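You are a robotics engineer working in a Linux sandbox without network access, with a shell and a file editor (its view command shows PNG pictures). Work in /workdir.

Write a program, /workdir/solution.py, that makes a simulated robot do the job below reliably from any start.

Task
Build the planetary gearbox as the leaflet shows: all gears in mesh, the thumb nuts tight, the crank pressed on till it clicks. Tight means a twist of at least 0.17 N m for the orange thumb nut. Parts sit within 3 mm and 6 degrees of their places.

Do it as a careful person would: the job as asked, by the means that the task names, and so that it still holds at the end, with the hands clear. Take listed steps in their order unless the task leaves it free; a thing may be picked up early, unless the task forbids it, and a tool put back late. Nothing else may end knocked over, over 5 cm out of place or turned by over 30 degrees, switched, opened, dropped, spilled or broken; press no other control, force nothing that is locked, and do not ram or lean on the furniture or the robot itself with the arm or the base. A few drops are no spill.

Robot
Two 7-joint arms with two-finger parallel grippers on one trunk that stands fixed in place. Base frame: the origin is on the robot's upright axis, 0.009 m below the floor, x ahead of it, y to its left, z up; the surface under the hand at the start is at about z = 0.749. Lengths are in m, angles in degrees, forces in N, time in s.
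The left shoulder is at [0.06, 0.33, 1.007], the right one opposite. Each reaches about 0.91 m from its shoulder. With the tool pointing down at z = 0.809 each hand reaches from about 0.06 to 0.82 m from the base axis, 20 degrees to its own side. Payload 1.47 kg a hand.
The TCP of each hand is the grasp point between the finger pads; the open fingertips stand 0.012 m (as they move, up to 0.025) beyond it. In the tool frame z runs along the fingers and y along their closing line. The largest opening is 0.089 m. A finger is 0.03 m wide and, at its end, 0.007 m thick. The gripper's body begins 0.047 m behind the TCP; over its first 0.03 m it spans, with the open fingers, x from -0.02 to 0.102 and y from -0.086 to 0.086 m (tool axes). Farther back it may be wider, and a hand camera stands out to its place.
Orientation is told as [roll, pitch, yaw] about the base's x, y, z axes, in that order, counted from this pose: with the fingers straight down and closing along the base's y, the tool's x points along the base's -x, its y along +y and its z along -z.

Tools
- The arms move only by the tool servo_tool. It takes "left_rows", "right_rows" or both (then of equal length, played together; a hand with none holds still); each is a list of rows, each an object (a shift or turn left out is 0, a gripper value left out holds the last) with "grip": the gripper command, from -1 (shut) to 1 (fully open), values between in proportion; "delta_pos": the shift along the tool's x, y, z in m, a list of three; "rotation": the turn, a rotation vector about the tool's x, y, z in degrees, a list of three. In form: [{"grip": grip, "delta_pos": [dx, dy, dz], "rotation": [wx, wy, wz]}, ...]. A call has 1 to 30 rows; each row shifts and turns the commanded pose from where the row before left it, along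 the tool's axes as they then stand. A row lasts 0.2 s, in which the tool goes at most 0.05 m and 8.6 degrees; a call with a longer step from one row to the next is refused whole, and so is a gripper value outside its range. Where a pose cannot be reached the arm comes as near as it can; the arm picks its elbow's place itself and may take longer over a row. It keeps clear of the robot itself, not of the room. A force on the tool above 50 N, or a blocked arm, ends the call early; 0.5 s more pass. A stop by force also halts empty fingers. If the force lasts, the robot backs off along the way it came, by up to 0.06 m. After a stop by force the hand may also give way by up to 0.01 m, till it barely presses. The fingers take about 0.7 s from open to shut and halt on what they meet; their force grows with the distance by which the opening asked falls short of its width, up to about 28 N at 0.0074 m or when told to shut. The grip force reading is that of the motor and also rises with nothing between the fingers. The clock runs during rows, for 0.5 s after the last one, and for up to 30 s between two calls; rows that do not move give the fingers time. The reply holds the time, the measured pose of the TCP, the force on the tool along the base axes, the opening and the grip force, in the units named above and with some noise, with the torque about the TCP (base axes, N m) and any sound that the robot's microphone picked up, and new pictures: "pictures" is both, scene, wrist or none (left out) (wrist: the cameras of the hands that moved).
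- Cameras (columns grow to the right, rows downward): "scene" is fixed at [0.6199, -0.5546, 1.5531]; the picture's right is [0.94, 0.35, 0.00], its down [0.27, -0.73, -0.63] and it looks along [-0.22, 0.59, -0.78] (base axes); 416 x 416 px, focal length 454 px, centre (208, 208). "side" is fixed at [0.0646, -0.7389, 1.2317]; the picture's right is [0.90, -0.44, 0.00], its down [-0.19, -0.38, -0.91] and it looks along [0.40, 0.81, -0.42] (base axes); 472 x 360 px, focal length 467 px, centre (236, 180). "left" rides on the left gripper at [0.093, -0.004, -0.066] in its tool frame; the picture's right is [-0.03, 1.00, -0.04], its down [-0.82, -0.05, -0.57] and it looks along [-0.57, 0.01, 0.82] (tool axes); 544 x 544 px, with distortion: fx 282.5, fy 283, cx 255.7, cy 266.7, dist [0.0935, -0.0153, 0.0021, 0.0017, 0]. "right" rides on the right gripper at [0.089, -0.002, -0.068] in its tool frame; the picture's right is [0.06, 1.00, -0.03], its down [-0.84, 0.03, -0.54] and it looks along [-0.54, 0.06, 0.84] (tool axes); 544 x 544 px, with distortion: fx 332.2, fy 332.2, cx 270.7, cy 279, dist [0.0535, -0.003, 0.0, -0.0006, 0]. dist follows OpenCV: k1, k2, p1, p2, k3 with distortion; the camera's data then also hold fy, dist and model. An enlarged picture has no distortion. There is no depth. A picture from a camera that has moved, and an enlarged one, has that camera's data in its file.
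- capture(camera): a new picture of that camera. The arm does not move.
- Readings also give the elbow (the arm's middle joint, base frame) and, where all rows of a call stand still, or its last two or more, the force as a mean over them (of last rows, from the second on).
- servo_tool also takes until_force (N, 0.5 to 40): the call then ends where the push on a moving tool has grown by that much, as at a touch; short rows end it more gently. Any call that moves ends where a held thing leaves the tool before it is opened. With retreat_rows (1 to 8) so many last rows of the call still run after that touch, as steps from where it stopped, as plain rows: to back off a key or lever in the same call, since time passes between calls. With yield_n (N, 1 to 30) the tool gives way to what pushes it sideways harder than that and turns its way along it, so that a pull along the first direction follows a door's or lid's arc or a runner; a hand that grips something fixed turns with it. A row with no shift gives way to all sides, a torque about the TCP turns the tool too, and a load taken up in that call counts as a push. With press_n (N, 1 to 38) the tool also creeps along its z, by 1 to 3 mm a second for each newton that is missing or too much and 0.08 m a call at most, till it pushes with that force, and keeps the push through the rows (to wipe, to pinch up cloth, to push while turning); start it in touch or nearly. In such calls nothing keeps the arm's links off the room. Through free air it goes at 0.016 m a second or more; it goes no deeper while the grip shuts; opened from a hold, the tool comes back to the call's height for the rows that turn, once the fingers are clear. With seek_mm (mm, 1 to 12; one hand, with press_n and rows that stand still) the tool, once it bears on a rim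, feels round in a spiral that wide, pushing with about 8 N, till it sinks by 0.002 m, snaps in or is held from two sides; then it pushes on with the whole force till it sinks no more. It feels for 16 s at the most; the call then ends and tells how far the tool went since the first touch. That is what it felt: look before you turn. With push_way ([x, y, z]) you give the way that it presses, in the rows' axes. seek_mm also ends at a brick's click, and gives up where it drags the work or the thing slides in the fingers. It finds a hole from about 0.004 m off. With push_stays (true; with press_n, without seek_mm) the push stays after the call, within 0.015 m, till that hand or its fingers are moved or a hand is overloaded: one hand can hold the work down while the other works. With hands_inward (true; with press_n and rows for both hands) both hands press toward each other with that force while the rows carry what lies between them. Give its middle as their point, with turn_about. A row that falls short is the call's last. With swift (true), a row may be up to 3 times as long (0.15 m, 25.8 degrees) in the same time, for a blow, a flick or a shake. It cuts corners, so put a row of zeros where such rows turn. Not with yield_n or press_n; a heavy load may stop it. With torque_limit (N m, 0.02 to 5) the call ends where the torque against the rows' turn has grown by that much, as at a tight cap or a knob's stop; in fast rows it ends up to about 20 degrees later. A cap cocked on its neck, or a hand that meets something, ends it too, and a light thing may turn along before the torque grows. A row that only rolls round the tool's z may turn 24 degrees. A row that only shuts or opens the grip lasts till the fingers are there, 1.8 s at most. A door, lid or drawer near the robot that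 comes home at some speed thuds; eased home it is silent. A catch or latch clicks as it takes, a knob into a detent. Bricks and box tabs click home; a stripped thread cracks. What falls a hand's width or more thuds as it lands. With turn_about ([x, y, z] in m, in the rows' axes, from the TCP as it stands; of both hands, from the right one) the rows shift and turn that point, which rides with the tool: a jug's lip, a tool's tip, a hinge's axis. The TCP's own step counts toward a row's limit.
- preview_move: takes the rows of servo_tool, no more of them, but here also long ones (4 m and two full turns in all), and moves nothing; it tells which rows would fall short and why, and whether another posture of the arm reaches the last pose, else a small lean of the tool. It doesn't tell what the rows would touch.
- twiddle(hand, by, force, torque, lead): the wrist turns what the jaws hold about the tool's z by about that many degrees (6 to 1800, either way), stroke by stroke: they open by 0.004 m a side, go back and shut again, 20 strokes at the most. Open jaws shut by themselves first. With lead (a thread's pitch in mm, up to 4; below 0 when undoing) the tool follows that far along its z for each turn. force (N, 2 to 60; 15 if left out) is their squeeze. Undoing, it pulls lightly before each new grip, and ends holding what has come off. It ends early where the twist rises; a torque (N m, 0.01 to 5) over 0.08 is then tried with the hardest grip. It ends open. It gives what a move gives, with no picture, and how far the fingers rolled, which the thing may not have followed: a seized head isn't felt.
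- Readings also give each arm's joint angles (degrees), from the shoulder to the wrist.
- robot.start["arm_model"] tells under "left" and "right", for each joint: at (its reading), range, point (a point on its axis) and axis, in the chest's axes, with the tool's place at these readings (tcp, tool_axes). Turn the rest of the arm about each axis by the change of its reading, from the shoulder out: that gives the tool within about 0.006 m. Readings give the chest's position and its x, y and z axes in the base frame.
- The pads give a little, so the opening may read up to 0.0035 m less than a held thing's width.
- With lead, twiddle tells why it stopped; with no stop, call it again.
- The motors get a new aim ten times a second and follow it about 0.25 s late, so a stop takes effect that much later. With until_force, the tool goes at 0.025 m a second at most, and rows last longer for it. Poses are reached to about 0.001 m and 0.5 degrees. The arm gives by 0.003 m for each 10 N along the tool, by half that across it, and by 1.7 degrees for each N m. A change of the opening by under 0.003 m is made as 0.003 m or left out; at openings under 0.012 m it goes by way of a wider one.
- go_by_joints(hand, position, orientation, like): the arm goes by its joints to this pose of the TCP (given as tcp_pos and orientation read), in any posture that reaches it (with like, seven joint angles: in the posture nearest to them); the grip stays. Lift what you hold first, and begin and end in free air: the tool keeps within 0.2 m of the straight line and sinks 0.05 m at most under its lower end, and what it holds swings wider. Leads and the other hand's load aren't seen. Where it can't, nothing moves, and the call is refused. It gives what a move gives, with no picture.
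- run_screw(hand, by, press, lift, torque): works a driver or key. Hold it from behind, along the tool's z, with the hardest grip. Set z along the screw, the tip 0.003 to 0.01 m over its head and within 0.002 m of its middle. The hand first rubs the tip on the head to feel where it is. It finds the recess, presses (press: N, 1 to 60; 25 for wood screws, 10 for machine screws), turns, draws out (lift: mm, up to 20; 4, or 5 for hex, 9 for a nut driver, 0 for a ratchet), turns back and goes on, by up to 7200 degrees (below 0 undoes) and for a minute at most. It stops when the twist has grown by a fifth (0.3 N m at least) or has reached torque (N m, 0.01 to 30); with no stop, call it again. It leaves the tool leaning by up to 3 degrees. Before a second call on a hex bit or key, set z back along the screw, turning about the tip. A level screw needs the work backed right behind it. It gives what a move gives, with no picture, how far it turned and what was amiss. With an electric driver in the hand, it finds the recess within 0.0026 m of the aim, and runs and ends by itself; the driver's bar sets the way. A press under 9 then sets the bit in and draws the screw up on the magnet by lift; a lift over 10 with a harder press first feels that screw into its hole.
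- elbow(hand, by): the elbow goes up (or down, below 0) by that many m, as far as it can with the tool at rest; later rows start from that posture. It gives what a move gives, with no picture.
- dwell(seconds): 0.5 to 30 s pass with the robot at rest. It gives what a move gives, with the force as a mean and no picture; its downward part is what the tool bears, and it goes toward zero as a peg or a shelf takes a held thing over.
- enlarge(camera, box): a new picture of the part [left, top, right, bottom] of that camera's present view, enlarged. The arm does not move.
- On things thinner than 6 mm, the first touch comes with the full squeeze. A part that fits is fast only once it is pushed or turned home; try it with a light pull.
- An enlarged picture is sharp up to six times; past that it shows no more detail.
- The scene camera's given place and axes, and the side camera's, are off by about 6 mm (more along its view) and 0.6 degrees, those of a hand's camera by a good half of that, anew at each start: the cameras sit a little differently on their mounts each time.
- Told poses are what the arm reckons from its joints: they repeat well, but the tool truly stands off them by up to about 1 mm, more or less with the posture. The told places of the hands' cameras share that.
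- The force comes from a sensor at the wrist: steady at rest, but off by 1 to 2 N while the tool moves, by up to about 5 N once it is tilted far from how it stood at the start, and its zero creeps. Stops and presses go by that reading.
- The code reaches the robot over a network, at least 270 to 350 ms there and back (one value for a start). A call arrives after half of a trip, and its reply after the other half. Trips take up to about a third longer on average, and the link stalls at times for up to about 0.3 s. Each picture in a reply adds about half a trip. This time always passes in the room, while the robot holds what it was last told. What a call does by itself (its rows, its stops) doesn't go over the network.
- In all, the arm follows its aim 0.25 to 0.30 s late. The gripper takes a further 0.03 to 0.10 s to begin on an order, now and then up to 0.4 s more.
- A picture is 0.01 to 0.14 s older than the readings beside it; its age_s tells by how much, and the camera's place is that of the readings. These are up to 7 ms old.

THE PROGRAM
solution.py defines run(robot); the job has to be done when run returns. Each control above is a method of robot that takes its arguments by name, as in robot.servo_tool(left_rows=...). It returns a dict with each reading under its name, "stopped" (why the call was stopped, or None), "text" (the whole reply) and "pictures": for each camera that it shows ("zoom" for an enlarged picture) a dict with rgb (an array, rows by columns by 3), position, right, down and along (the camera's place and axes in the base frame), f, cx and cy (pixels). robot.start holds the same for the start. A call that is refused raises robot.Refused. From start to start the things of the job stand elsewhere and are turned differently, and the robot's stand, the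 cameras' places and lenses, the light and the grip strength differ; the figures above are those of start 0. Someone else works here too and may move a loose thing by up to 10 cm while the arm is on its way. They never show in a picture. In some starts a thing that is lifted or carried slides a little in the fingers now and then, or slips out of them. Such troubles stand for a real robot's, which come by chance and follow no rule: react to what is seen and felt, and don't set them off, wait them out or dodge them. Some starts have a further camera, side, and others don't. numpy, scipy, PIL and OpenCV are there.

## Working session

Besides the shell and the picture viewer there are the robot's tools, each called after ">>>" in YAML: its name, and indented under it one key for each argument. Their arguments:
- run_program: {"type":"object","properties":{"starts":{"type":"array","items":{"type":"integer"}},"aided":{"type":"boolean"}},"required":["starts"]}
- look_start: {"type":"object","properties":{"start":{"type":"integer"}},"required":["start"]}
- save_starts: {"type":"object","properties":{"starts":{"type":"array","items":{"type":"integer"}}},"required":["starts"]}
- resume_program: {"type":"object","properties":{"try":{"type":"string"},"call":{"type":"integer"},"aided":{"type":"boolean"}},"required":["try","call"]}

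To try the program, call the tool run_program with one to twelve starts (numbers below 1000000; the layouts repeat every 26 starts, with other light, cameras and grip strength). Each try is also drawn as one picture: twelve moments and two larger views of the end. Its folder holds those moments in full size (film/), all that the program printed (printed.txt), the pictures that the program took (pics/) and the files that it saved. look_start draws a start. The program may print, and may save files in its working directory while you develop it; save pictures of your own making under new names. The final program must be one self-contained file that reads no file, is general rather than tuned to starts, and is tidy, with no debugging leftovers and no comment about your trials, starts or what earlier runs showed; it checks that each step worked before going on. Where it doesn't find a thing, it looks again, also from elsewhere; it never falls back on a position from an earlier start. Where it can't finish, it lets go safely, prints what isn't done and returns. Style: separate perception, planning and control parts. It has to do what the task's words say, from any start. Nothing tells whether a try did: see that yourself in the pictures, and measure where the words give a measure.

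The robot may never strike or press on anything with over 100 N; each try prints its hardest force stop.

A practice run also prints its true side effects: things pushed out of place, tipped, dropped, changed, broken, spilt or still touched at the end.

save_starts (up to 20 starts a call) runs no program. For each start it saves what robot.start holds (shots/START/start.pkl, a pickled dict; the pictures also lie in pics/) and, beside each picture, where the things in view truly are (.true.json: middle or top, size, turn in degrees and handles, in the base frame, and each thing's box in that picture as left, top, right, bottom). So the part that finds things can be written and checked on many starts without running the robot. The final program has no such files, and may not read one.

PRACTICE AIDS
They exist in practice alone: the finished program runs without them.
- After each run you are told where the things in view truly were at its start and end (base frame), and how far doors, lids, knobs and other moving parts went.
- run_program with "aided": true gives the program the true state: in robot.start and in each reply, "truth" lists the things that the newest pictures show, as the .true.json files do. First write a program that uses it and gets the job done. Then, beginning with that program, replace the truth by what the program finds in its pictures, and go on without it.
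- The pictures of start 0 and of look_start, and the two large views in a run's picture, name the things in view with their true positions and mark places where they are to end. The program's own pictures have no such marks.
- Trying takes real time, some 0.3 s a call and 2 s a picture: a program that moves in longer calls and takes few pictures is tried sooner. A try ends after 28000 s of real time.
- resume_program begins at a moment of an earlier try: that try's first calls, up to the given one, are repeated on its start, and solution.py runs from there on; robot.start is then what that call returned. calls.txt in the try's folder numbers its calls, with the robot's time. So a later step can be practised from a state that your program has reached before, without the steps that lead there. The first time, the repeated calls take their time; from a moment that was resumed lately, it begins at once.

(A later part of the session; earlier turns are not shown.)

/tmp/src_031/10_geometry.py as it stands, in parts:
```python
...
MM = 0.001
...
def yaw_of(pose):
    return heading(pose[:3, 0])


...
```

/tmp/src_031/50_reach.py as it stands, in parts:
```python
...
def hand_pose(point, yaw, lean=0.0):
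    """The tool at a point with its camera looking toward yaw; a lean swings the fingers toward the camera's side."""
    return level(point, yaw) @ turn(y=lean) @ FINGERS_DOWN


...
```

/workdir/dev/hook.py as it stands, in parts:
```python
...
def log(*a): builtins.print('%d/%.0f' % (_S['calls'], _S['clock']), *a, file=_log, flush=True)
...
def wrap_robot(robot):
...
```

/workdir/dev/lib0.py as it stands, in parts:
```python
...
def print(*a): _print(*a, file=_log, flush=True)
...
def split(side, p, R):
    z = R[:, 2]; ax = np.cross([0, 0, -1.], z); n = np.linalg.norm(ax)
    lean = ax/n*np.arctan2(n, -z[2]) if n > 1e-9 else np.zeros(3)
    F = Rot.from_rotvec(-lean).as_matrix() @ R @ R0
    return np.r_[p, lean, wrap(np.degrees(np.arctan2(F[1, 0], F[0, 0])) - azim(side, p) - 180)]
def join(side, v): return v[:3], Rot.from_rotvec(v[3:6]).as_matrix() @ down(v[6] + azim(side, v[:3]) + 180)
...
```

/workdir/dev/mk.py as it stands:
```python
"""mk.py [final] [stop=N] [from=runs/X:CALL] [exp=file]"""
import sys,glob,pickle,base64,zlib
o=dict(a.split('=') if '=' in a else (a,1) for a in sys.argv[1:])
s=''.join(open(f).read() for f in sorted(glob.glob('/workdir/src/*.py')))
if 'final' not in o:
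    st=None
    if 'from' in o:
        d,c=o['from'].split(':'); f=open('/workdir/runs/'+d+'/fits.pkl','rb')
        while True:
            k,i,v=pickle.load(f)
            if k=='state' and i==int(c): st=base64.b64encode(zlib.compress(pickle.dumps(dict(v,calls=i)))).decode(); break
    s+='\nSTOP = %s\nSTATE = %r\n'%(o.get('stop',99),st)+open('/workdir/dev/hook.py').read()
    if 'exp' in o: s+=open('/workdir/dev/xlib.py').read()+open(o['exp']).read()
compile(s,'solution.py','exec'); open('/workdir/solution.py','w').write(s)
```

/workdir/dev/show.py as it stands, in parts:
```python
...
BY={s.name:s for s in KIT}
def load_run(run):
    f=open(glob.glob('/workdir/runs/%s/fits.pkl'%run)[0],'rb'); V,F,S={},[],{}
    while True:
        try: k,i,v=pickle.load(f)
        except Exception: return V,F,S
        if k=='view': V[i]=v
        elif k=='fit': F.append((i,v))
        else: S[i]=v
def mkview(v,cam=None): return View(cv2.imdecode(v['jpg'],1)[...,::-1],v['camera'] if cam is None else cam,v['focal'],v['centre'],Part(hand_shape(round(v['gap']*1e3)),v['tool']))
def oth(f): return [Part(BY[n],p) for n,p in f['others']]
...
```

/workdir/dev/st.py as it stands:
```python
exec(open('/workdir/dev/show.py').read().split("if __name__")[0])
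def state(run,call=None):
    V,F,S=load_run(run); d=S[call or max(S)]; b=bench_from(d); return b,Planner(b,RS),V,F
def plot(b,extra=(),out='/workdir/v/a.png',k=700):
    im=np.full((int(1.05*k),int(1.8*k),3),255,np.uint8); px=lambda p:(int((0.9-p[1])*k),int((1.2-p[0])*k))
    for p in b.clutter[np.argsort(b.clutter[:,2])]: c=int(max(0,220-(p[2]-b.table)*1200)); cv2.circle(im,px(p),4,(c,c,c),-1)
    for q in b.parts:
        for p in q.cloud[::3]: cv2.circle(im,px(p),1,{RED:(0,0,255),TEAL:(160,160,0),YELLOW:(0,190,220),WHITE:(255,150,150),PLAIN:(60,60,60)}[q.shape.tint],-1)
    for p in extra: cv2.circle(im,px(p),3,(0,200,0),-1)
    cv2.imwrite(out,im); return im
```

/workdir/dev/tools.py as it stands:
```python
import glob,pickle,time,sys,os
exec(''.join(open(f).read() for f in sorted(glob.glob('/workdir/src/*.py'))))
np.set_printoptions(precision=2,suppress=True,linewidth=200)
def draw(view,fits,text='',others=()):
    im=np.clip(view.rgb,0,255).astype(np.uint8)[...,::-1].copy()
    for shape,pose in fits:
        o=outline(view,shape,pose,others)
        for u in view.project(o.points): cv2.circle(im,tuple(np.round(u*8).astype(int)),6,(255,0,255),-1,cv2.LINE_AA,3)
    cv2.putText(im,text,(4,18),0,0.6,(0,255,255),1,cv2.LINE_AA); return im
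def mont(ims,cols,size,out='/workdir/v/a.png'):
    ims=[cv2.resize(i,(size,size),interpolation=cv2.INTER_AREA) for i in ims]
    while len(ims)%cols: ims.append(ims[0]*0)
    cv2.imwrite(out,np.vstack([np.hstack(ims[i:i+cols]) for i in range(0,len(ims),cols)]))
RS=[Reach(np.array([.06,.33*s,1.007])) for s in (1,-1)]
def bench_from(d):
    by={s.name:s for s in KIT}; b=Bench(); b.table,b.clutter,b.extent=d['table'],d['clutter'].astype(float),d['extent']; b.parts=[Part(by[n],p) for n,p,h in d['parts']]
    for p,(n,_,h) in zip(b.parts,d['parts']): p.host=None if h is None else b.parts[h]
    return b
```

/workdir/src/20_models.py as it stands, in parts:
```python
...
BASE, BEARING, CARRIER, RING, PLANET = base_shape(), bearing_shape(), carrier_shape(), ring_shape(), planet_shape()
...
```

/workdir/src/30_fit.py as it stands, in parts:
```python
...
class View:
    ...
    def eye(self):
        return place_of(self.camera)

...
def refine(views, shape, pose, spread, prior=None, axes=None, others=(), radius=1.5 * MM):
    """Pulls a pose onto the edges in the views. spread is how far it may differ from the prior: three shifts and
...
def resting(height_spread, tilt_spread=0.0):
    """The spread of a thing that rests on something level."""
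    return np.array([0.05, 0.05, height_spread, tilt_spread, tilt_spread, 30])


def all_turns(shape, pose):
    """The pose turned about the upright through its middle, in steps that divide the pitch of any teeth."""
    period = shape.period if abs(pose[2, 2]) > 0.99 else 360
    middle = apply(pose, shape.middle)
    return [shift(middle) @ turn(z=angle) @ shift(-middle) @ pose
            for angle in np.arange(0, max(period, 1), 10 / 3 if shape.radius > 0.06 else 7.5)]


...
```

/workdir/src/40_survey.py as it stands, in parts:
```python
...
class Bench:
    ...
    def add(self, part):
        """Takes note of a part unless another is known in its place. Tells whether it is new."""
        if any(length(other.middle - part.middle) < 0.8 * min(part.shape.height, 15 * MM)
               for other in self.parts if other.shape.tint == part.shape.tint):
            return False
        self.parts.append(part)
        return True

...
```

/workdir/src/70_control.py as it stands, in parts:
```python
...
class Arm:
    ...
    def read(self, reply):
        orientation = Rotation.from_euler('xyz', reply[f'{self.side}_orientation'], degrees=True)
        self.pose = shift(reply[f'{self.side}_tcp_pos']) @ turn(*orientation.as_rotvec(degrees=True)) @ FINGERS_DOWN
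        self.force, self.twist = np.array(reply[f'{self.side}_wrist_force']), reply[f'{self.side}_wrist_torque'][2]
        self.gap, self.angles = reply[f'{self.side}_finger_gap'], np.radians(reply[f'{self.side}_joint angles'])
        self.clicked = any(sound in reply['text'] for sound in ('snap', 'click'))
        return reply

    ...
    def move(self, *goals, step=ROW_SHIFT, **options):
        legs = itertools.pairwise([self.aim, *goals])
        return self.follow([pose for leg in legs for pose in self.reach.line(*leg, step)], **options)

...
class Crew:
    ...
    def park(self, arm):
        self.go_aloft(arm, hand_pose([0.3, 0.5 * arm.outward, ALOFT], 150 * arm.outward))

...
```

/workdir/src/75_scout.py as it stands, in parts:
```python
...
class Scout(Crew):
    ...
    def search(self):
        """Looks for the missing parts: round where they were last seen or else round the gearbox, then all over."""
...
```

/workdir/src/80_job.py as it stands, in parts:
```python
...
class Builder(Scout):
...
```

```bash
cd /workdir && W=175 dev/L 034_12 226 290 | grep -vE "FIND_|PLACE|INSPECT|LET_GO|FETCH|CHECK" | awk 'NR<=75'; python3 dev/show.py 034_start12 134 192 115
```

```text
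226 l 1 [611.7 26. 54.7] [0. 0.1 -99.1] F [-1.7 2.1 25.5] g16.4
227 l 5 [611.4 26.1 65.9] [-0.3 0. -99.1] F [-0.1 0. -0.1] g15.5
229 l 3 [596.3 -32. 128.3] [-0.1 0.1 -99.1] F [0.3 -0.2 0.1] g15.5
230 fit [228, 230] bearing (607.7 26.8 23.5 y-18.7 t0.8) d [-0.4 -0.4 -1.1] dy-0.0 s0.98
230 SEATED bearing [-3. 0.5 -1.1] t0.8
231 PICK bearing(493.7 -0.2 -0.0 y-9.4 t0.0) T(L c1.2 open36 goal(568.1 -21.4 24.6 y20.6 t0.0)) (493.7 -0.2 -0.0 y-9.4 t0.0)
232 l 13 [436.5 14. 104.] [0.2 -0.1 170.5] F [0. 0.1 0.1] g15.5
233 fit bearing (494.1 -0.0 -0.0 y-12.1 t0.0) d [0.4 0.2 -0.] dy-0.0 s1.00
234 l 1 [436.5 14. 103.9] [0.2 -0.2 170.7] F [0.1 -0.2 0.] g35.7
235 l 3 [494.9 -0.6 47.5] [0. 0. 170.7] F [0. -0.1 0.2] g35.7
236 l 5 uf4 [494. 0.3 27.] [0. 0.1 170.7] F [0.3 -0.4 -0.1] g35.7
237 l 1 [493.9 -0.2 27.] [0. 0.1 170.7] F [-0.2 -0.3 0.1] g21.6
238 fit bearing (493.7 -0.3 0.2 y-6.2 t0.1) d [-0.4 -0.1 0.2] dy-0.0 s0.94
238 INSERT seat:bearing[568.1 -21.4 24.6] 20.6332
239 l 8 [568.3 -21.9 122.] [0.1 0.2 -162.5] F [-0.2 -0.4 -0.2] g21.6
240 fit bearing (568.3 -22.1 95.4 y20.4 t0.2) d [0. -0.4 0.] dy-0.0 s0.94
241 fit gearbox base (603.8 -9.0 -0.3 y-162.7 t0.0) d [-0.5 0.6 -0.1] dy-3.5 s0.54
241 fit planet carrier (604.2 -9.2 15.2 y84.6 t0.0) d [2.8 -1.2 0.1] dy7.4 s0.96
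242 fit planet carrier (604.0 -9.3 15.2 y84.6 t0.0) d [-0.2 -0.1 0.] dy-0.0 s0.98
243 l 13 uf5 [570.9 -24.3 64.3] [0. 0.1 -162.] F [-0.1 -0.2 0.1] g21.6
244 l 14 uf2.2 [571.4 -25. 57.7] [0.1 0.1 -162.] F [0.3 -0.5 0.5] g21.6 @9: TOUCH
245 l 8 uf2.2 [571.4 -25. 57.6] [0.1 0.1 -162.] F [0.2 -0.5 0.4] g21.6 @3: TOUCH
245 SUNK 6.4
246 l 1 [571.4 -24.9 57.6] [0.1 0.1 -162.] F [0.2 -0.1 0.1] g28.8
246 PRESS_HOME bearing(571.4 -24.8 31.0 y20.8 t0.2) seat:bearing[571.2 -24.3 24.6] (571.4 -24.8 57.7 y20.6 t0.0)
247 l 2 [571.4 -24.9 67.6] [0.1 0.1 -159.6] F [0.1 -0.4 -0.1] g28.8
248 l 2 [571.4 -24.8 67.2] [0.1 0.1 -159.6] F [0.1 -0.4 -0.1] g15.5
249 l 9 uf2.2 [571.4 -24.9 62.7] [0.1 0. -159.6] F [0.2 -0.1 0.5] g15.5 @5: TOUCH
250 l 1 [571.4 -24.9 62.5] [0.3 0.2 -159.1] F [-0.4 -0.2 4.8] g15.5
251 l 1 [571.3 -24.9 60.6] [0.1 0.2 -159.1] F [-0.1 -0.3 7.6] g15.5
252 l 1 [571.5 -24.9 60.1] [0.5 0.2 -159.6] F [-0.9 0.2 11.9] g15.5
253 l 1 [571.9 -25. 58.6] [0.3 0. -159.6] F [0.1 0.2 13.9] g15.5
254 l 1 [571.6 -25.1 56.] [-0.2 0.1 -159.6] F [0.6 -0.5 14.7] g16.0
255 l 1 [571.7 -25.4 54.8] [-0.2 0.1 -159.] F [-0.5 0.4 16.9] g16.0
256 l 1 [571.8 -25.5 54.8] [0.2 0.2 -159.1] F [-1.8 0.3 19.7] g12.4
257 l 4 [570.5 -23.6 61.5] [0. -0.1 -159.4] F [0.1 -0.2 0.] g15.1 @4: the held thing left the tool
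258 l 1 [571.5 -24.9 67.2] [0. -0.1 -159.5] F [-0.1 -0.2 -0.3] g15.1
260 l 4 [513.1 -42.3 128.9] [0. -0.1 -159.5] F [0. -0.1 0.2] g15.1
261 fit [259, 261] bearing (570.5 -22.8 24.1 y31.3 t0.8) d [-0.2 0. -0.5] dy0.0 s0.99
261 SEATED bearing [-0.7 1.4 -0.5] t0.8
262 PICK bearing(358.8 -267.0 -0.0 y0.3 t0.0) T(R c1.1 open36 goal(632.6 -28.7 24.6 y-5.4 t0.0)) (358.8 -267.0 -0.0 y0.3 t0.0)
262 PARK left
263 l 23 [299.8 500.5 372.6] [0. -0.1 150.1] F [0.2 -0.3 0.] g15.1
264 r 10 [304.2 -239.1 100.9] [0.3 -0.3 150.3] F [0. -0.2 0.3] g88.8
265 fit bearing (356.4 -269.9 -0.0 y-15.7 t0.0) d [-2.4 -2.9 -0.] dy0.0 s0.99
266 r 1 [304.4 -238.8 101.2] [0.1 -0.3 150.4] F [0.3 0.1 0.3] g35.9
267 r 3 [355.2 -269.4 47.6] [0. -0.3 150.6] F [0.4 0.3 1.] g35.9
268 r 5 uf4 [355.2 -269.3 26.6] [-0.1 -0.2 150.6] F [0.2 -0.1 0.2] g35.9
269 r 1 [355.2 -269.3 26.8] [-0.1 -0.2 150.6] F [0.2 0.2 0.4] g22.1
270 fit bearing (355.6 -270.1 -0.1 y1.4 t0.1) d [-0.6 -0.3 -0.] dy0.0 s0.97
270 INSERT seat:bearing[632.6 -28.7 24.6] -5.4297
271 r 12 [631. -27.5 121.] [0. -0.2 143.8] F [0.3 0.1 0.1] g22.1
272 fit bearing (631.1 -28.5 94.1 y-5.9 t0.4) d [-0.3 -0.3 0.2] dy-0.0 s0.93
273 fit gearbox base (606.0 -13.6 -0.3 y80.7 t0.0) d [2.3 -4.6 0.] dy3.4 s0.29
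274 r 6 [622.9 -95.4 306.3] [0. 0.1 103.8] F [0.1 -0.3 0.1] g22.1
275 fit gearbox base (606.8 -15.0 -0.3 y80.8 t0.0) d [3.1 -6. -0.] dy3.5 s0.51
276 r 4 [610.8 -40.4 190.9] [-0.1 0.2 103.9] F [-0.1 -0.3 0.1] g22.1
277 fit gearbox base (604.8 -15.8 -0.3 y-162.6 t0.0) d [-2.1 -0.8 -0.] dy-3.4 s0.41
278 r 13 [598.8 -17.7 320.1] [0.2 19.9 -165.9] F [0.4 0. 0.1] g22.1
279 fit gearbox base (605.3 -9.1 -0.3 y84.2 t0.0) d [-1.5 5.9 0.] dy3.5 s0.39
280 r 4 [579.5 -23.2 189.7] [0.2 19.9 -166.] F [0.3 -0.1 0.1] g22.1
281 fit gearbox base (603.5 -9.6 -0.3 y80.5 t0.0) d [-3.4 5.4 0.] dy-0.3 s0.45
282 r 7 [598.9 -10.8 320.8] [-0.1 19.9 143.7] F [-0.1 -0.1 -0.1] g22.1
283 fit gearbox base (607.9 -13.6 -0.3 y80.4 t0.0) d [1.1 1.5 -0.] dy-0.4 s0.47
284 r 4 [584.3 2.4 190.2] [0. 19.9 143.9] F [0. 0. 0.2] g22.1
285 fit gearbox base (604.7 -11.3 -0.3 y83.5 t0.0) d [-3.2 2.2 0.] dy3.2 s0.36
286 r 13 [603.8 -20.6 320.7] [-0.1 20.3 -126.2] F [0.4 0.2 -0.2] g22.1
287 fit gearbox base (602.8 -10.1 -0.3 y80.3 t0.0) d [-5.1 3.5 0.] dy-0.0 s0.41
287 SETBACK the gearbox is not where it was
287 SET_DOWN
288 r 15 [357.8 -266. 58.8] [0.2 -0.6 150.1] F [0.4 0. 0.2] g22.1
289 r 13 uf3 [358.2 -266.3 29.6] [0.2 -0.7 150.1] F [0.5 0.1 0.] g22.1 @13: TOUCH
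290 r 1 [358.1 -266.3 29.6] [-0.1 -0.3 150.2] F [0.1 0.4 0.1] g29.6
290 PICK bearing(358.2 -266.8 0.0 y0.4 t0.0) T(R c1.1 open36 goal(637.8 -31.7 24.6 y-2.3 t0.0)) (358.2 -266.8 0.0 y0.4 t0.0)
```

View /workdir/v/a.png

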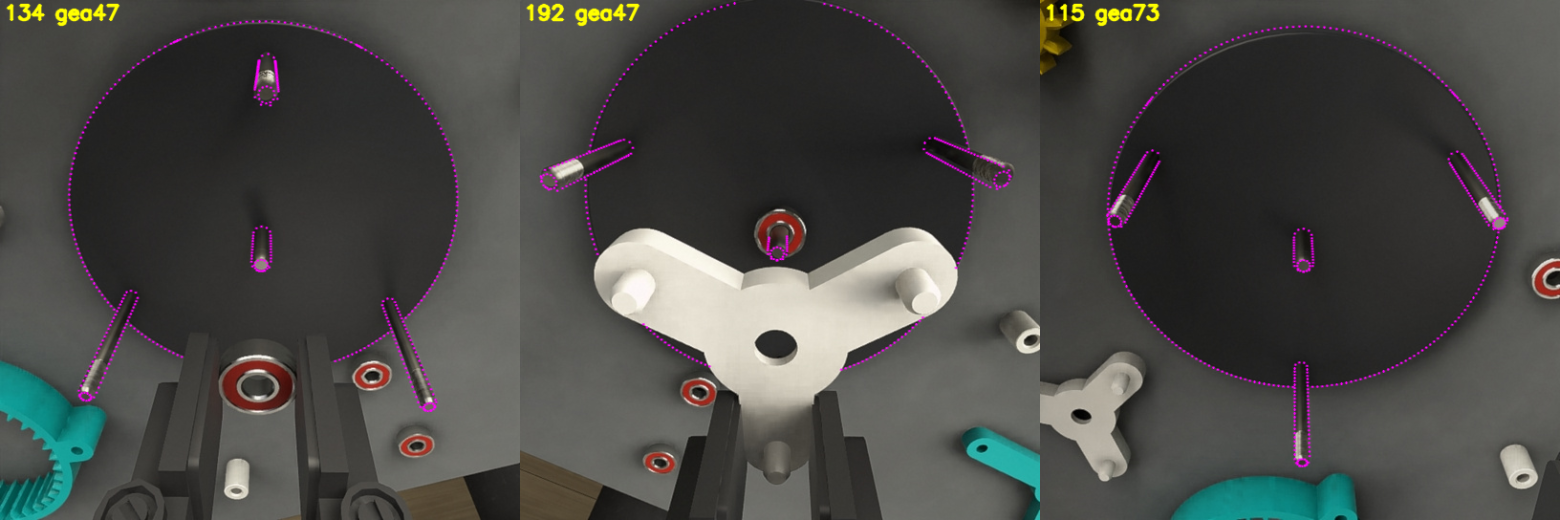

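```bash
cd /workdir && python3 dev/show.py 034_start12 273-283; dev/J 034_12 264 286
```

```text
264 r 10 [ 304 -239 100] [ 0 -0 150] J -28 -48 53 164 44 58 17
267 r 3 [ 355 -269 47] [ 0 -0 150] J -49 -24 68 160 40 36 12
271 r 12 [631 -27 121 ] [ 0 -0 143] J -120 -53 127 74 42 73 43
274 r 6 [622 -95 306] [ 0 0 103] J -123 -43 116 62 38 95 81
276 r 4 [610 -40 190] [ -0 0 103] J -113 -48 118 76 41 80 82
278 r 13 [598 -17 320] [ 0 19 -165] J -98 -24 118 89 19 60 5
280 r 4 [579 -23 189] [ 0 19 -166 ] J -96 -26 122 109 25 39 2
282 r 7 [598 -10 320] [ -0 19 143] J -102 -42 110 70 23 80 54
284 r 4 [584 2 190] [ 0 19 143] J -94 -46 113 89 27 62 56
286 r 13 [603 -20 320] [ -0 20 -126] J -114 -20 132 87 29 64 -42
```

View /workdir/v/a.png

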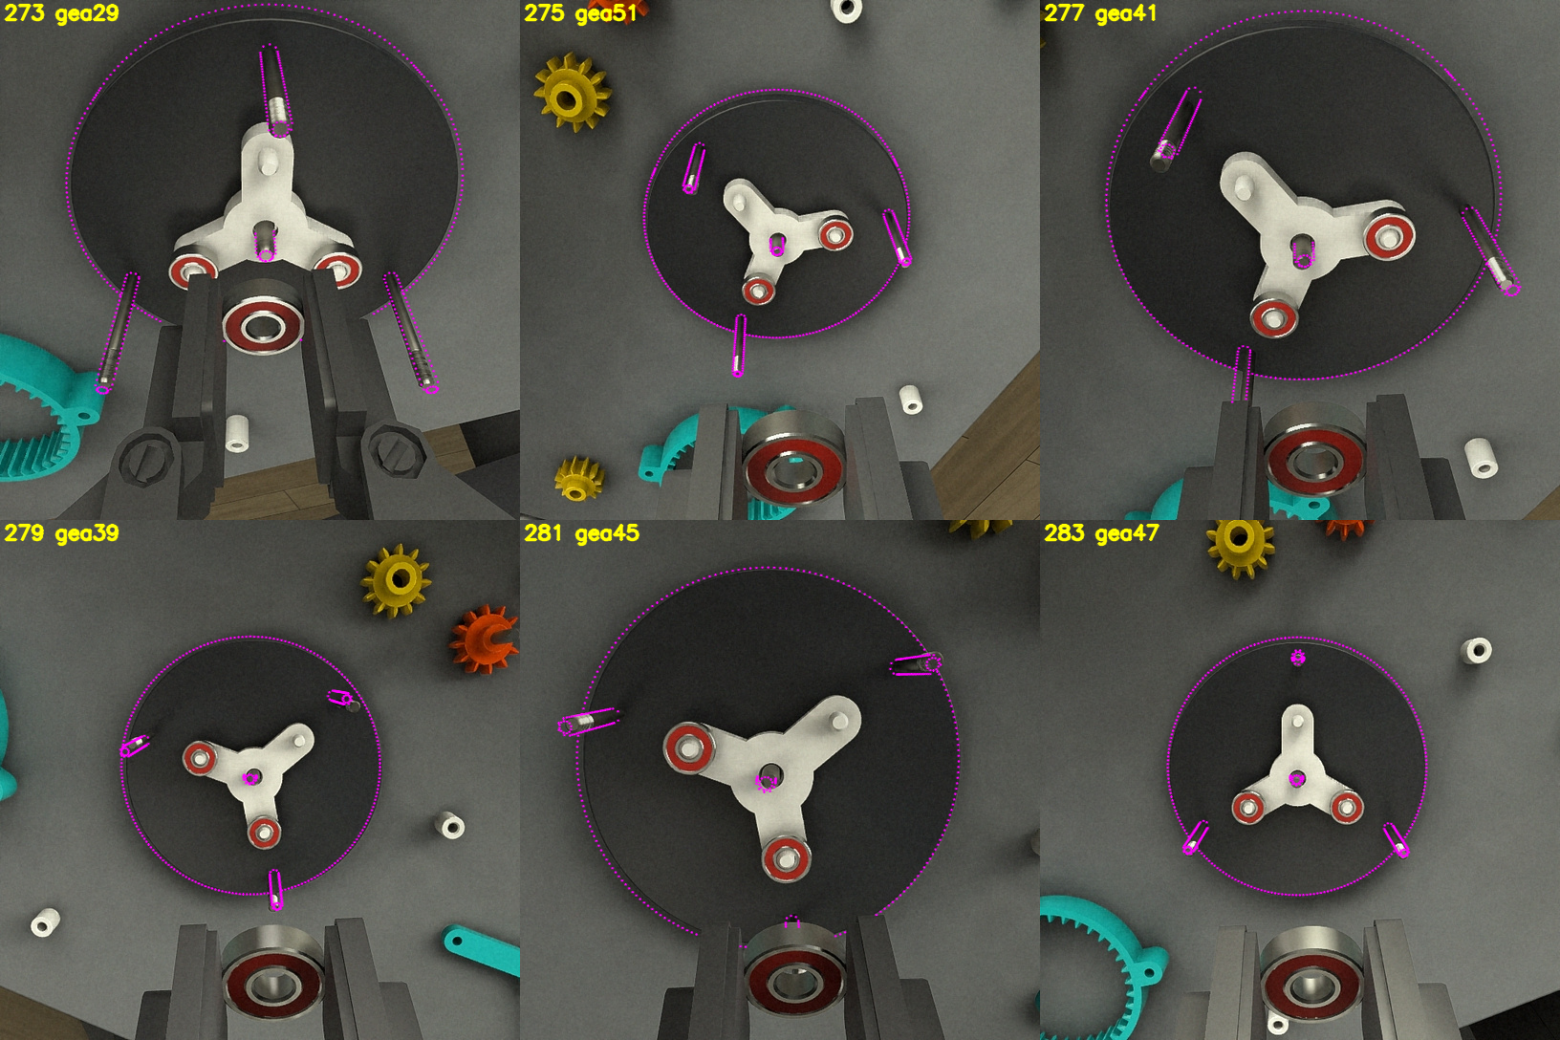

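```bash
cd /workdir && cat > dev/c2.py <<'E'
exec(open('/workdir/dev/st.py').read())
np.set_printoptions(precision=1,suppress=True,linewidth=220)
run=sys.argv[1]
V,F,S=load_run(run); J={}
for l in open('/workdir/runs/%s/log.txt'%run):
    if ' J ' in l: J[int(l.split('/')[0])]=l.split(' J ')[1].strip()
seen=set()
for ids,f in F:
    i=ids[0]
    if f['shape'] in ('gearbox base','ring gear','planet carrier') and len(ids)==1 and int(sys.argv[2])<i<int(sys.argv[3]) and f['score']>.25 and f['pose'][2,3]-V[i]['table']<.02 and (i,f['shape']) not in seen:
        seen.add((i,f['shape']))
        v=mkview(V[i]); r=refine([v],BY[f['shape']],f['pose'],resting(0.02),others=oth(f),radius=3*MM); r=refine([v],BY[f['shape']],r.pose,resting(0.02),others=oth(f))
        print(i,V[i]['side'][0],f['shape'][:9],'s%.2f->%.2f'%(f['score'],r.score),'dz%.1f'%((r.pose[2,3]-f['pose'][2,3])*1e3),r.pose[:2,3]*1e3,'cam h %.0f'%((v.eye[2]-V[i]['table'])*1e3),J[max(k for k in J if k<i)])
E
python3 dev/c2.py 034_start12 112 420
```

```text
115 l gearbox b s0.73->0.71 dz-0.6 [612.4  -4. ] cam h 257 29 45 8 57 -5 79 -45
120 l gearbox b s0.68->0.59 dz-0.1 [611.9  -3.5] cam h 111 26 46 7 80 -6 55 -45
134 l gearbox b s0.47->0.68 dz-0.7 [603.8  -8.9] cam h 187 27 39 6 79 -5 62 -3
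161 l planet ca s1.00->1.00 dz0.0 [707.4 122.6] cam h 164 12 47 7 68 -6 65 -46
173 l planet ca s0.96->0.96 dz0.0 [767.4 105. ] cam h 315 28 34 -24 68 13 81 118
175 l planet ca s0.99->1.00 dz0.6 [767.1 105. ] cam h 178 22 39 -4 92 -3 30 13
179 l planet ca s0.92->0.83 dz0.0 [766.7 105.3] cam h 129 20 60 -4 67 -2 29 13
184 l planet ca s0.98->0.98 dz0.0 [710.4 130. ] cam h 165 27 47 -13 69 10 65 65
189 l planet ca s0.95->0.95 dz-0.0 [710.3 129.9] cam h 93 28 53 -12 71 11 57 66
192 l gearbox b s0.47->0.57 dz-0.7 [603.5  -8.8] cam h 188 39 35 -6 85 4 60 53
210 l gearbox b s0.75->0.65 dz-0.4 [604.2  -9.8] cam h 187 40 37 -15 83 10 62 103
210 l planet ca s0.95->0.96 dz0.1 [604.9  -9.1] cam h 187 40 37 -15 83 10 62 103
211 l planet ca s0.99->0.99 dz0.1 [604.8  -9.1] cam h 187 40 37 -15 83 10 62 103
241 l gearbox b s0.54->0.57 dz-0.3 [603.8  -9.1] cam h 188 37 34 -3 86 2 60 51
241 l planet ca s0.96->0.94 dz0.6 [604.3  -9.1] cam h 188 37 34 -3 86 2 60 51
242 l planet ca s0.98->1.00 dz2.0 [605.1  -8.9] cam h 188 37 34 -3 86 2 60 51
273 r gearbox b s0.29->0.79 dz-3.7 [604.1 -12.2] cam h 184 -120 -53 127 74 42 73 43
275 r gearbox b s0.51->0.77 dz-4.3 [605.7 -11.8] cam h 369 -123 -43 116 62 38 95 81
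277 r gearbox b s0.41->0.50 dz-2.9 [605.  -13.5] cam h 253 -113 -48 118 76 41 80 82
279 r gearbox b s0.39->0.57 dz-2.8 [604.4 -11.4] cam h 411 -98 -24 118 89 19 60 5
281 r gearbox b s0.45->0.71 dz-3.3 [604.1 -11.1] cam h 281 -96 -26 122 109 25 39 2
283 r gearbox b s0.47->0.61 dz-3.1 [606.2 -12.3] cam h 412 -102 -42 110 70 23 80 54
285 r gearbox b s0.36->0.54 dz-4.7 [604.7 -12.4] cam h 281 -94 -46 113 89 27 62 56
287 r gearbox b s0.41->0.61 dz-3.2 [603.2 -11.7] cam h 412 -114 -20 132 87 29 64 -42
300 r gearbox b s0.42->0.43 dz-0.5 [606.   -9.7] cam h 185 -129 -47 144 73 27 69 46
302 r gearbox b s0.57->0.77 dz-4.0 [605.5 -11.5] cam h 368 -131 -39 131 59 28 93 82
304 r gearbox b s0.44->0.50 dz-1.7 [605.2 -13.7] cam h 253 -122 -40 134 77 29 75 85
306 r gearbox b s0.44->0.62 dz-4.6 [603.3 -10.2] cam h 412 -113 -16 139 91 7 57 9
308 r gearbox b s0.41->0.72 dz-3.2 [603.8 -10.3] cam h 282 -114 -18 143 111 9 36 9
310 r gearbox b s0.48->0.56 dz-4.5 [604.9 -11.2] cam h 412 -109 -32 130 72 6 76 60
312 r gearbox b s0.44->0.77 dz-3.4 [605.  -11.4] cam h 281 -105 -33 133 92 6 56 66
314 r gearbox b s0.50->0.64 dz-4.5 [602.4 -11.2] cam h 412 -127 -17 148 88 22 62 -41
327 r gearbox b s0.44->0.43 dz-0.9 [605.7  -9.7] cam h 185 -132 -44 150 76 22 66 48
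329 r gearbox b s0.51->0.64 dz-4.2 [605.3 -11.4] cam h 369 -135 -35 141 60 21 91 84
331 r gearbox b s0.45->0.49 dz-1.5 [605.3 -13.4] cam h 253 -126 -38 142 77 23 73 87
333 r gearbox b s0.37->0.60 dz-3.0 [604.  -10.3] cam h 412 -120 -15 148 91 5 56 9
335 r gearbox b s0.44->0.71 dz-3.3 [603.8 -10.2] cam h 282 -120 -16 150 111 6 35 9
337 r gearbox b s0.49->0.61 dz-4.6 [604.6 -10.6] cam h 412 -113 -29 137 73 2 75 61
339 r gearbox b s0.36->0.46 dz-4.1 [604.4 -10.9] cam h 281 -109 -31 139 93 1 55 67
341 r gearbox b s0.47->0.63 dz-3.1 [603.3 -11.2] cam h 412 -128 -17 149 87 22 63 -42
354 r gearbox b s0.33->0.60 dz-3.6 [603.7 -11.2] cam h 185 -132 -45 150 74 22 67 48
356 r gearbox b s0.53->0.62 dz-4.1 [605.3 -11.2] cam h 369 -134 -36 139 60 23 91 83
358 r gearbox b s0.47->0.79 dz-3.6 [604.5 -11.2] cam h 252 -126 -38 141 77 24 73 86
358 r planet ca s0.77->0.89 dz-4.2 [604.3 -11.4] cam h 252 -126 -38 141 77 24 73 86
361 r planet ca s0.61->1.00 dz-2.4 [604.9 -12.3] cam h 183 -133 -44 150 75 22 67 46
380 l ring gear s0.79->0.79 dz0.2 [594.  220.2] cam h 207 51 26 -44 103 21 59 -88
385 l ring gear s0.79->0.78 dz0.0 [594.2 220.2] cam h 103 53 27 -40 122 27 40 -93
398 l gearbox b s0.59->0.63 dz-0.3 [605.7 -11.3] cam h 308 39 33 4 74 -23 74 96
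398 l planet ca s0.76->0.76 dz2.3 [605.8 -11.3] cam h 308 39 33 4 74 -23 74 96
402 l ring gear s0.26->0.86 dz2.0 [681.5 212.3] cam h 315 23 28 1 75 0 78 103
406 l ring gear s0.84->0.84 dz0.0 [681.4 212.7] cam h 354 15 15 17 99 -6 48 4
408 l ring gear s0.76->0.78 dz0.3 [680.9 212.6] cam h 206 -4 38 22 79 -15 66 -94
413 l ring gear s0.75->0.76 dz0.0 [679.8 213.5] cam h 102 -9 36 21 102 -17 46 -94
416 l gearbox b s0.67->0.57 dz-0.8 [606.8 -11. ] cam h 206 6 30 31 94 -17 61 -88
416 l planet ca s0.91->0.91 dz-0.3 [605.7 -11.1] cam h 206 6 30 31 94 -17 61 -88
```

```bash
cd /workdir && cat dev/xlib.py; ls dev; cat > dev/x40.py <<'E'
def run(robot):
    wrap_robot(robot); job=Builder(robot); job.bench.table=0.75
    arm=job.arms[1]; job.park(job.arms[0]); job.arm=arm
    for x,y,z,yaw in ((0.4,-0.12,1.1,180),(0.62,-0.13,1.1,180),(0.3,-0.5,1.12,-150),(0.62,-0.4,1.1,180),(0.4,0.0,1.0,180),(0.31,-0.24,0.95,150),(0.6,-0.03,1.0,140),(0.3,-0.5,1.12,-150),(0.45,-0.1,0.95,180)):
        arm.move(hand_pose([x,y,z],yaw))
        r=robot.elbow(hand='right',by=0.2); arm.read(r); arm.aim=arm.pose
E
python3 dev/mk.py exp=dev/x40.py
```

```text
Z = {'delta_pos': [0, 0, 0]}
def take(self, seat):
    part = sorted(self.bench.loose(seat.shape), key=lambda part: length(part.middle - seat.point))
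    plans = [(p, self.planner.fitting(p, seat.goals())) for p in part]
    part, transfer = min([p for p in plans if p[1]], key=lambda plan: plan[1].cost + 0.3 * (plan[1].reach is not self.arm.reach))
    self.pick(part, transfer); return part, transfer.goal, self.arm
def where(self, seat, tag):
    p = self.arm.pose @ self.arm.load.held
    log('>>', tag, 'off', np.round((place_of(p) - seat.point) * 1e3, 2).tolist())
def inhand(self):
    arm = self.arm; p, held, w = arm.load
    view = arm.look(apply(arm.pose @ held, p.shape.middle), p.shape.radius + 0.009)
    fit = refine([view], p.shape, arm.pose @ held, np.array([1 * MM, 0.6 * MM, 1 * MM, 2, 10, 4]), axes=arm.pose[:3, :3])
    if fit.score > 0.5: arm.load = arm.load._replace(held=inverse(arm.pose) @ fit.pose)
def spiral(r, n, turns):
    pts = [np.zeros(3)] + [r * min(1, 2.0 * (i + 1) / n) * toward(360 * turns * i / n) for i in range(n - 1)] + [np.zeros(3)]
    return [{'delta_pos': (b - a).tolist()} for a, b in itertools.pairwise(pts)]
D
J
L
P
T
c1.py
c2.py
cal0.pkl
cranks.py
e1.py
e2.py
e3.py
e4.py
far.py
g1.py
g2.py
g3.py
g4.py
g5.py
g6.py
g7.py
hook.py
lib0.py
meas.py
meas2.py
meas3.py
mk.py
mont.py
opt.py
p1.py
s1.py
s2.py
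show.py
st.py
sub.py
t1.py
tools.py
x1.py
x2.py
x3.py
x4.py
xlib.py
```

>>> run_program:
  starts: [12]

```text
start 12: the program ran to its end; ended at 52 s after 19 calls; force stops 0; side effects: none; picture: runs/035_start12/film.png
truly, at the start (base frame, m): gearbox base middle [0.613, -0.004, 0.785], turned -110.0 degrees; red bearing middle [0.481, 0.268, 0.751], turned 114.0 degrees; red bearing middle [0.494, 0.0, 0.751], turned 51.0 degrees; red bearing middle [0.428, 0.009, 0.751], turned -39.0 degrees; red bearing middle [0.357, -0.265, 0.751], turned -54.0 degrees; red bearing middle [0.758, -0.161, 0.751], turned -19.0 degrees; planet carrier middle [0.704, 0.131, 0.757], turned 116.0 degrees; ring gear middle [0.59, 0.213, 0.76], turned 153.0 degrees; planet gear middle [0.724, 0.261, 0.76], turned -132.0 degrees; planet gear middle [0.736, -0.071, 0.76], turned 9.0 degrees; planet gear middle [0.858, 0.176, 0.76], turned -96.0 degrees; sun gear middle [0.714, -0.133, 0.776], turned -101.0 degrees; three-armed bridge middle [0.517, -0.255, 0.752], turned -130.0 degrees; white spacer middle [0.471, 0.115, 0.757], turned 1.0 degrees; white spacer middle [0.596, -0.145, 0.757], turned -76.0 degrees; white spacer middle [0.419, -0.224, 0.757], turned -24.0 degrees
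truly, at the end (base frame, m): gearbox base middle [0.613, -0.004, 0.785], turned -110.0 degrees; red bearing middle [0.481, 0.268, 0.751], turned 114.0 degrees; red bearing middle [0.494, 0.0, 0.751], turned 51.0 degrees; red bearing middle [0.428, 0.009, 0.751], turned -39.0 degrees; red bearing middle [0.357, -0.265, 0.751], turned -54.0 degrees; red bearing middle [0.758, -0.161, 0.751], turned -19.0 degrees; planet carrier middle [0.704, 0.131, 0.757], turned 116.0 degrees; ring gear middle [0.59, 0.213, 0.76], turned 153.0 degrees; planet gear middle [0.724, 0.261, 0.76], turned -132.0 degrees; planet gear middle [0.736, -0.071, 0.76], turned 9.0 degrees; planet gear middle [0.858, 0.176, 0.76], turned -96.0 degrees; sun gear middle [0.714, -0.133, 0.776], turned -101.0 degrees; three-armed bridge middle [0.517, -0.255, 0.752], turned -130.0 degrees; white spacer middle [0.471, 0.115, 0.757], turned 1.0 degrees; white spacer middle [0.596, -0.145, 0.757], turned -76.0 degrees; white spacer middle [0.419, -0.224, 0.757], turned -24.0 degrees
```

```bash
cd /workdir && sed -E 's/F \[[^]]*\] T[-0-9.]+ gap[0-9.]+//' runs/035_start12/log.txt | cut -c1-260
```

```text
0/0 PARK left
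1/6      servo l 25  [299.8 500.  370.7] [  0.1   0.1 150.1]  J 0 -38 -22 122 -14 94 -49
2/12      servo r 25  [ 399.9 -119.5  349.4] [  0.1   0.1 179.8]  J 58 -16 -22 111 -6 84 38
3/13      elbow r 0 {'by': 0.2} [ 400.  -119.9  349.5] [  0.1   0.1 179.9]  right hand out of reach, approached as far as the arm can: row 1 J 58 -16 -22 111 -6 84 38
4/16      servo r 6  [ 620.2 -129.7  350.1] [   0.1   -0.2 -179.9]  J 37 31 -29 56 15 96 12
5/18      elbow r 0 {'by': 0.2} [ 620.1 -129.8  350. ] [   0.1   -0.2 -179.9]  right hand out of reach, approached as far as the arm can: row 1 J 36 30 -28 56 14 96 13
6/22      servo r 13  [ 300.4 -499.4  368.5] [  -0.2    0.4 -149.7]  J 26 -48 -35 121 -25 100 -34
7/24      elbow r 0 {'by': 0.2} [ 301.2 -499.5  367.6] [  -0.3    0.  -150.1]  right hand out of reach, approached as far as the arm can: row 1 J -6 -37 -19 122 -11 93 -52
8/27      servo r 9  [ 618.8 -400.4  352.1] [ -0.2   0.3 180. ]  J 0 19 -10 70 4 90 -9
9/28      elbow r 0 {'by': 0.2} [ 618.8 -400.9  352.3] [ -0.2   0.3 179.9]  right hand out of reach, approached as far as the arm can: row 1 J 0 19 -10 70 4 90 -9
10/32      servo r 12  [398.9  -1.4 248.4] [  0.3   0.  179.9]  J 28 0 16 112 0 68 44
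11/33      elbow r 0 {'by': 0.2} [398.8  -1.3 248.4] [  0.3   0.  179.9]  right hand out of reach, approached as far as the arm can: row 1 J 28 0 16 112 0 68 44
12/36      servo r 7  [ 310.8 -239.6  199.9] [ -0.1   0.  150.6]  J 16 -42 4 155 3 67 47
13/38      elbow r 0 {'by': 0.2} [ 310.8 -239.6  199.9] [ -0.1   0.  150.6]  right hand out of reach, approached as far as the arm can: row 1 J 16 -42 4 155 3 67 47
14/41      servo r 10  [601.4 -31.9 249. ] [  0.3   0.1 139.7]  J 21 30 11 71 -6 80 72
15/42      elbow r 0 {'by': 0.2} [601.4 -31.8 249.1] [  0.3   0.1 139.7]  right hand out of reach, approached as far as the arm can: row 1 J 21 30 11 71 -6 80 72
16/46      servo r 15  [ 298.8 -500.8  368.6] [  -0.2    0.2 -150. ]  J -1 -38 -22 122 -13 94 -50
17/48      elbow r 0 {'by': 0.2} [ 299.2 -500.5  368.1] [  -0.3    0.1 -150. ]  right hand out of reach, approached as far as the arm can: row 1 J -11 -36 -16 122 -9 93 -54
18/51      servo r 12  [450.8 -99.3 200.2] [  0.2   0.1 179.9]  J -1 -2 32 122 1 60 30
19/52      elbow r 0 {'by': 0.2} [ 450.5 -100.2  199.9] [  0.    0.1 179.9]  right hand out of reach, approached as far as the arm can: row 1 J -1 -2 31 122 2 60 29
```

```bash
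cd /workdir && python3 - <<'E'
import glob,re
import numpy as np
for d in sorted(glob.glob('/workdir/runs/034*'),key=lambda d:int(d.split('start')[1])):
    out=[];q=[]
    for l in open(d+'/log.txt'):
        m=re.search(r'fit \[(\d+)\] gearbox base \(.* y(\S+) t.* s(\S+)',l)
        if m: out.append('%s:%.1f/%s'%(m[1],float(m[2])%120,m[3][2:]))
        if ' J ' in l and 'until_force' in l: q.append(abs(int(l.split(' J ')[1].split()[2])))
    q=np.array(q)
    print(d.split('start')[1],'q3>45: %.2f >90: %.2f'%((q>45).mean(),(q>90).mean()),' '.join(out[:14]))
E
```

```text
3 q3>45: 0.08 >90: 0.00 7:49.2/56 7:49.0/59 114:49.0/78 150:48.9/71 169:49.1/76 198:49.1/59 235:49.0/75 277:49.2/64
4 q3>45: 0.26 >90: 0.15 44:108.0/71 44:108.5/82 120:105.0/53 157:105.6/38 159:103.0/43 161:105.5/45 163:71.7/50 165:79.0/73 185:109.0/60 216:108.7/74 236:108.7/82 253:108.6/82 267:108.5/78 282:108.4/78
6 q3>45: 0.05 >90: 0.00 7:7.9/64 7:8.6/71 114:8.7/69 119:8.7/80 133:28.7/77 169:28.4/73 188:28.7/78 211:28.5/68 241:28.6/78 272:28.8/78 280:23.7/74
8 q3>45: 0.09 >90: 0.08 23:56.6/64 23:56.5/61 117:56.7/72 153:56.9/68 171:56.8/78 203:56.7/83 233:56.7/71 258:56.6/82
9 q3>45: 0.05 >90: 0.00 7:16.0/69 7:16.3/72 114:16.3/69 138:16.3/92 171:16.4/71 189:16.3/80 219:16.3/81 243:16.4/77 274:16.3/83
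10 q3>45: 0.15 >90: 0.00 19:29.2/50 40:10.1/18 107:94.2/21 110:29.1/57 113:28.7/63 118:28.6/72 132:29.1/72 166:29.2/67 194:29.2/77 226:29.2/75 259:29.3/83 325:29.2/73
11 q3>45: 0.00 >90: 0.00 50:117.4/67 50:117.5/62 130:117.7/69 167:117.4/67 186:117.3/75 215:117.5/60 245:117.5/73 269:117.9/58
12 q3>45: 0.04 >90: 0.03 7:100.2/63 7:100.0/51 115:99.8/73 120:99.4/68 120:100.3/75 120:99.6/43 120:100.2/39 134:80.6/47 192:80.6/47 210:80.8/75 241:77.3/54 273:80.7/29 275:80.8/51 277:77.4/41
13 q3>45: 0.08 >90: 0.00 7:119.3/41 19:116.8/33 50:0.2/40 58:2.7/53 68:43.3/21 112:119.2/64 123:119.1/70 156:119.2/64 174:119.1/78 198:119.1/65 228:119.1/76 257:119.2/74
14 q3>45: 0.14 >90: 0.00 7:109.1/72 7:109.1/40 115:109.0/52 149:108.2/71 169:108.1/63 188:111.3/54 209:108.1/64 239:107.8/83 269:107.8/71
15 q3>45: 0.20 >90: 0.06 7:100.7/61 7:101.2/60 108:101.3/71 140:101.4/71 159:101.5/67 182:101.4/64 217:101.5/77 248:101.3/76
17 q3>45: 0.51 >90: 0.12 7:3.2/48 24:13.7/28 103:3.6/66 114:0.4/53 149:3.6/70 167:3.5/78 196:3.4/73 224:3.4/77 255:3.3/67
```

```bash
cd /workdir && cat > dev/c3.py <<'E'
exec(open('/workdir/dev/st.py').read())
import time
for n,ids in ((4,(120,157,159,161,163,165)),(12,(241,134,192)),(14,(188,115)),(17,(114,)),(13,(7,19,58))):
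    V,F,S=load_run('034_start%d'%n)
    for i in ids:
        f=[f for k,f in F if k==[i] and f['shape']=='gearbox base'][0]
        v=mkview(V[i],f['cameras'][0]); t=time.time()
        R=search(v,BASE,all_turns(BASE,f['guess']),15*MM,oth(f)); t1=time.time()-t; t=time.time()
        fits=[refine([v],BASE,r.pose,resting(.1*MM),others=oth(f)) for r in R[:5]]
        print(n,i,'%.1f'%(yaw_of(f['guess'])%120),' | '.join('%.0f:%.2f>%.1f:%.2f'%(yaw_of(r.pose)%120,r.score,yaw_of(q.pose)%120,q.score) for r,q in zip(R,fits)),'%.1f %.1f'%(t1,time.time()-t))
E
python3 dev/c3.py; python3 dev/show.py 034_start4 120 157 165 034_start12 241 034_start14 188 034_start17 114
```

```text
4 120 108.5 108:0.65>108.5:0.51 | 105:0.54>105.0:0.53 | 112:0.52>111.4:0.47 | 115:0.49>114.1:0.53 | 62:0.48>62.6:0.52 0.1 0.1
4 157 105.0 108:0.64>108.7:0.36 | 105:0.56>105.5:0.37 | 112:0.55>111.3:0.60 | 115:0.54>114.8:0.42 | 102:0.53>101.5:0.43 0.1 0.1
4 159 105.0 112:0.57>111.5:0.89 | 102:0.57>100.9:0.88 | 105:0.57>105.8:0.88 | 108:0.57>108.8:0.90 | 98:0.56>101.0:0.91 0.1 0.0
4 161 105.0 105:0.60>105.4:0.37 | 108:0.58>105.4:0.39 | 102:0.57>102.0:0.80 | 112:0.56>111.9:0.77 | 115:0.55>113.1:0.35 0.1 0.1
4 163 105.0 108:0.59>106.8:0.65 | 72:0.58>71.5:0.76 | 75:0.58>71.5:0.43 | 105:0.57>105.1:0.65 | 78:0.57>78.9:0.41 0.1 0.0
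4 165 71.7 75:0.62>77.8:0.65 | 72:0.61>75.0:0.65 | 78:0.61>77.8:0.61 | 108:0.61>107.8:0.67 | 68:0.59>70.2:0.59 0.1 0.0
12 241 80.8 81:0.62>80.6:0.44 | 77:0.57>77.3:0.55 | 84:0.57>83.8:0.33 | 87:0.52>87.3:0.57 | 74:0.50>74.6:0.57 0.1 0.1
12 134 80.4 80:0.66>80.6:0.47 | 84:0.56>83.4:0.36 | 77:0.56>77.0:0.38 | 74:0.51>74.2:0.32 | 37:0.50>36.7:0.33 0.1 0.1
12 192 80.6 81:0.59>80.6:0.46 | 84:0.52>83.8:0.26 | 77:0.52>77.2:0.41 | 87:0.49>87.6:0.34 | 74:0.48>74.5:0.39 0.1 0.1
14 188 108.1 108:0.69>108.3:0.47 | 111:0.56>111.4:0.53 | 105:0.53>104.8:0.29 | 115:0.51>114.1:0.37 | 55:0.49>55.0:0.41 0.1 0.1
14 115 109.1 109:0.61>109.0:0.52 | 106:0.58>106.2:0.41 | 112:0.52>112.9:0.42 | 36:0.50>36.3:0.45 | 102:0.49>102.9:0.40 0.1 0.1
17 114 3.6 4:0.60>3.5:0.49 | 0:0.54>0.5:0.52 | 7:0.54>6.5:0.39 | 117:0.50>117.4:0.55 | 17:0.50>17.6:0.48 0.1 0.1
13 7 0.0 0:0.58>119.3:0.35 | 117:0.56>117.3:0.30 | 3:0.53>3.3:0.32 | 113:0.51>113.4:0.35 | 7:0.46>6.5:0.26 0.1 0.1
13 19 0.0 0:0.56>119.4:0.28 | 117:0.54>116.6:0.31 | 3:0.52>4.3:0.33 | 113:0.50>114.4:0.28 | 7:0.49>5.8:0.26 0.1 0.1
13 58 0.0 3:0.59>3.3:0.50 | 7:0.58>6.7:0.45 | 0:0.57>0.1:0.52 | 10:0.53>9.6:0.42 | 117:0.53>116.6:0.44 0.1 0.0
```

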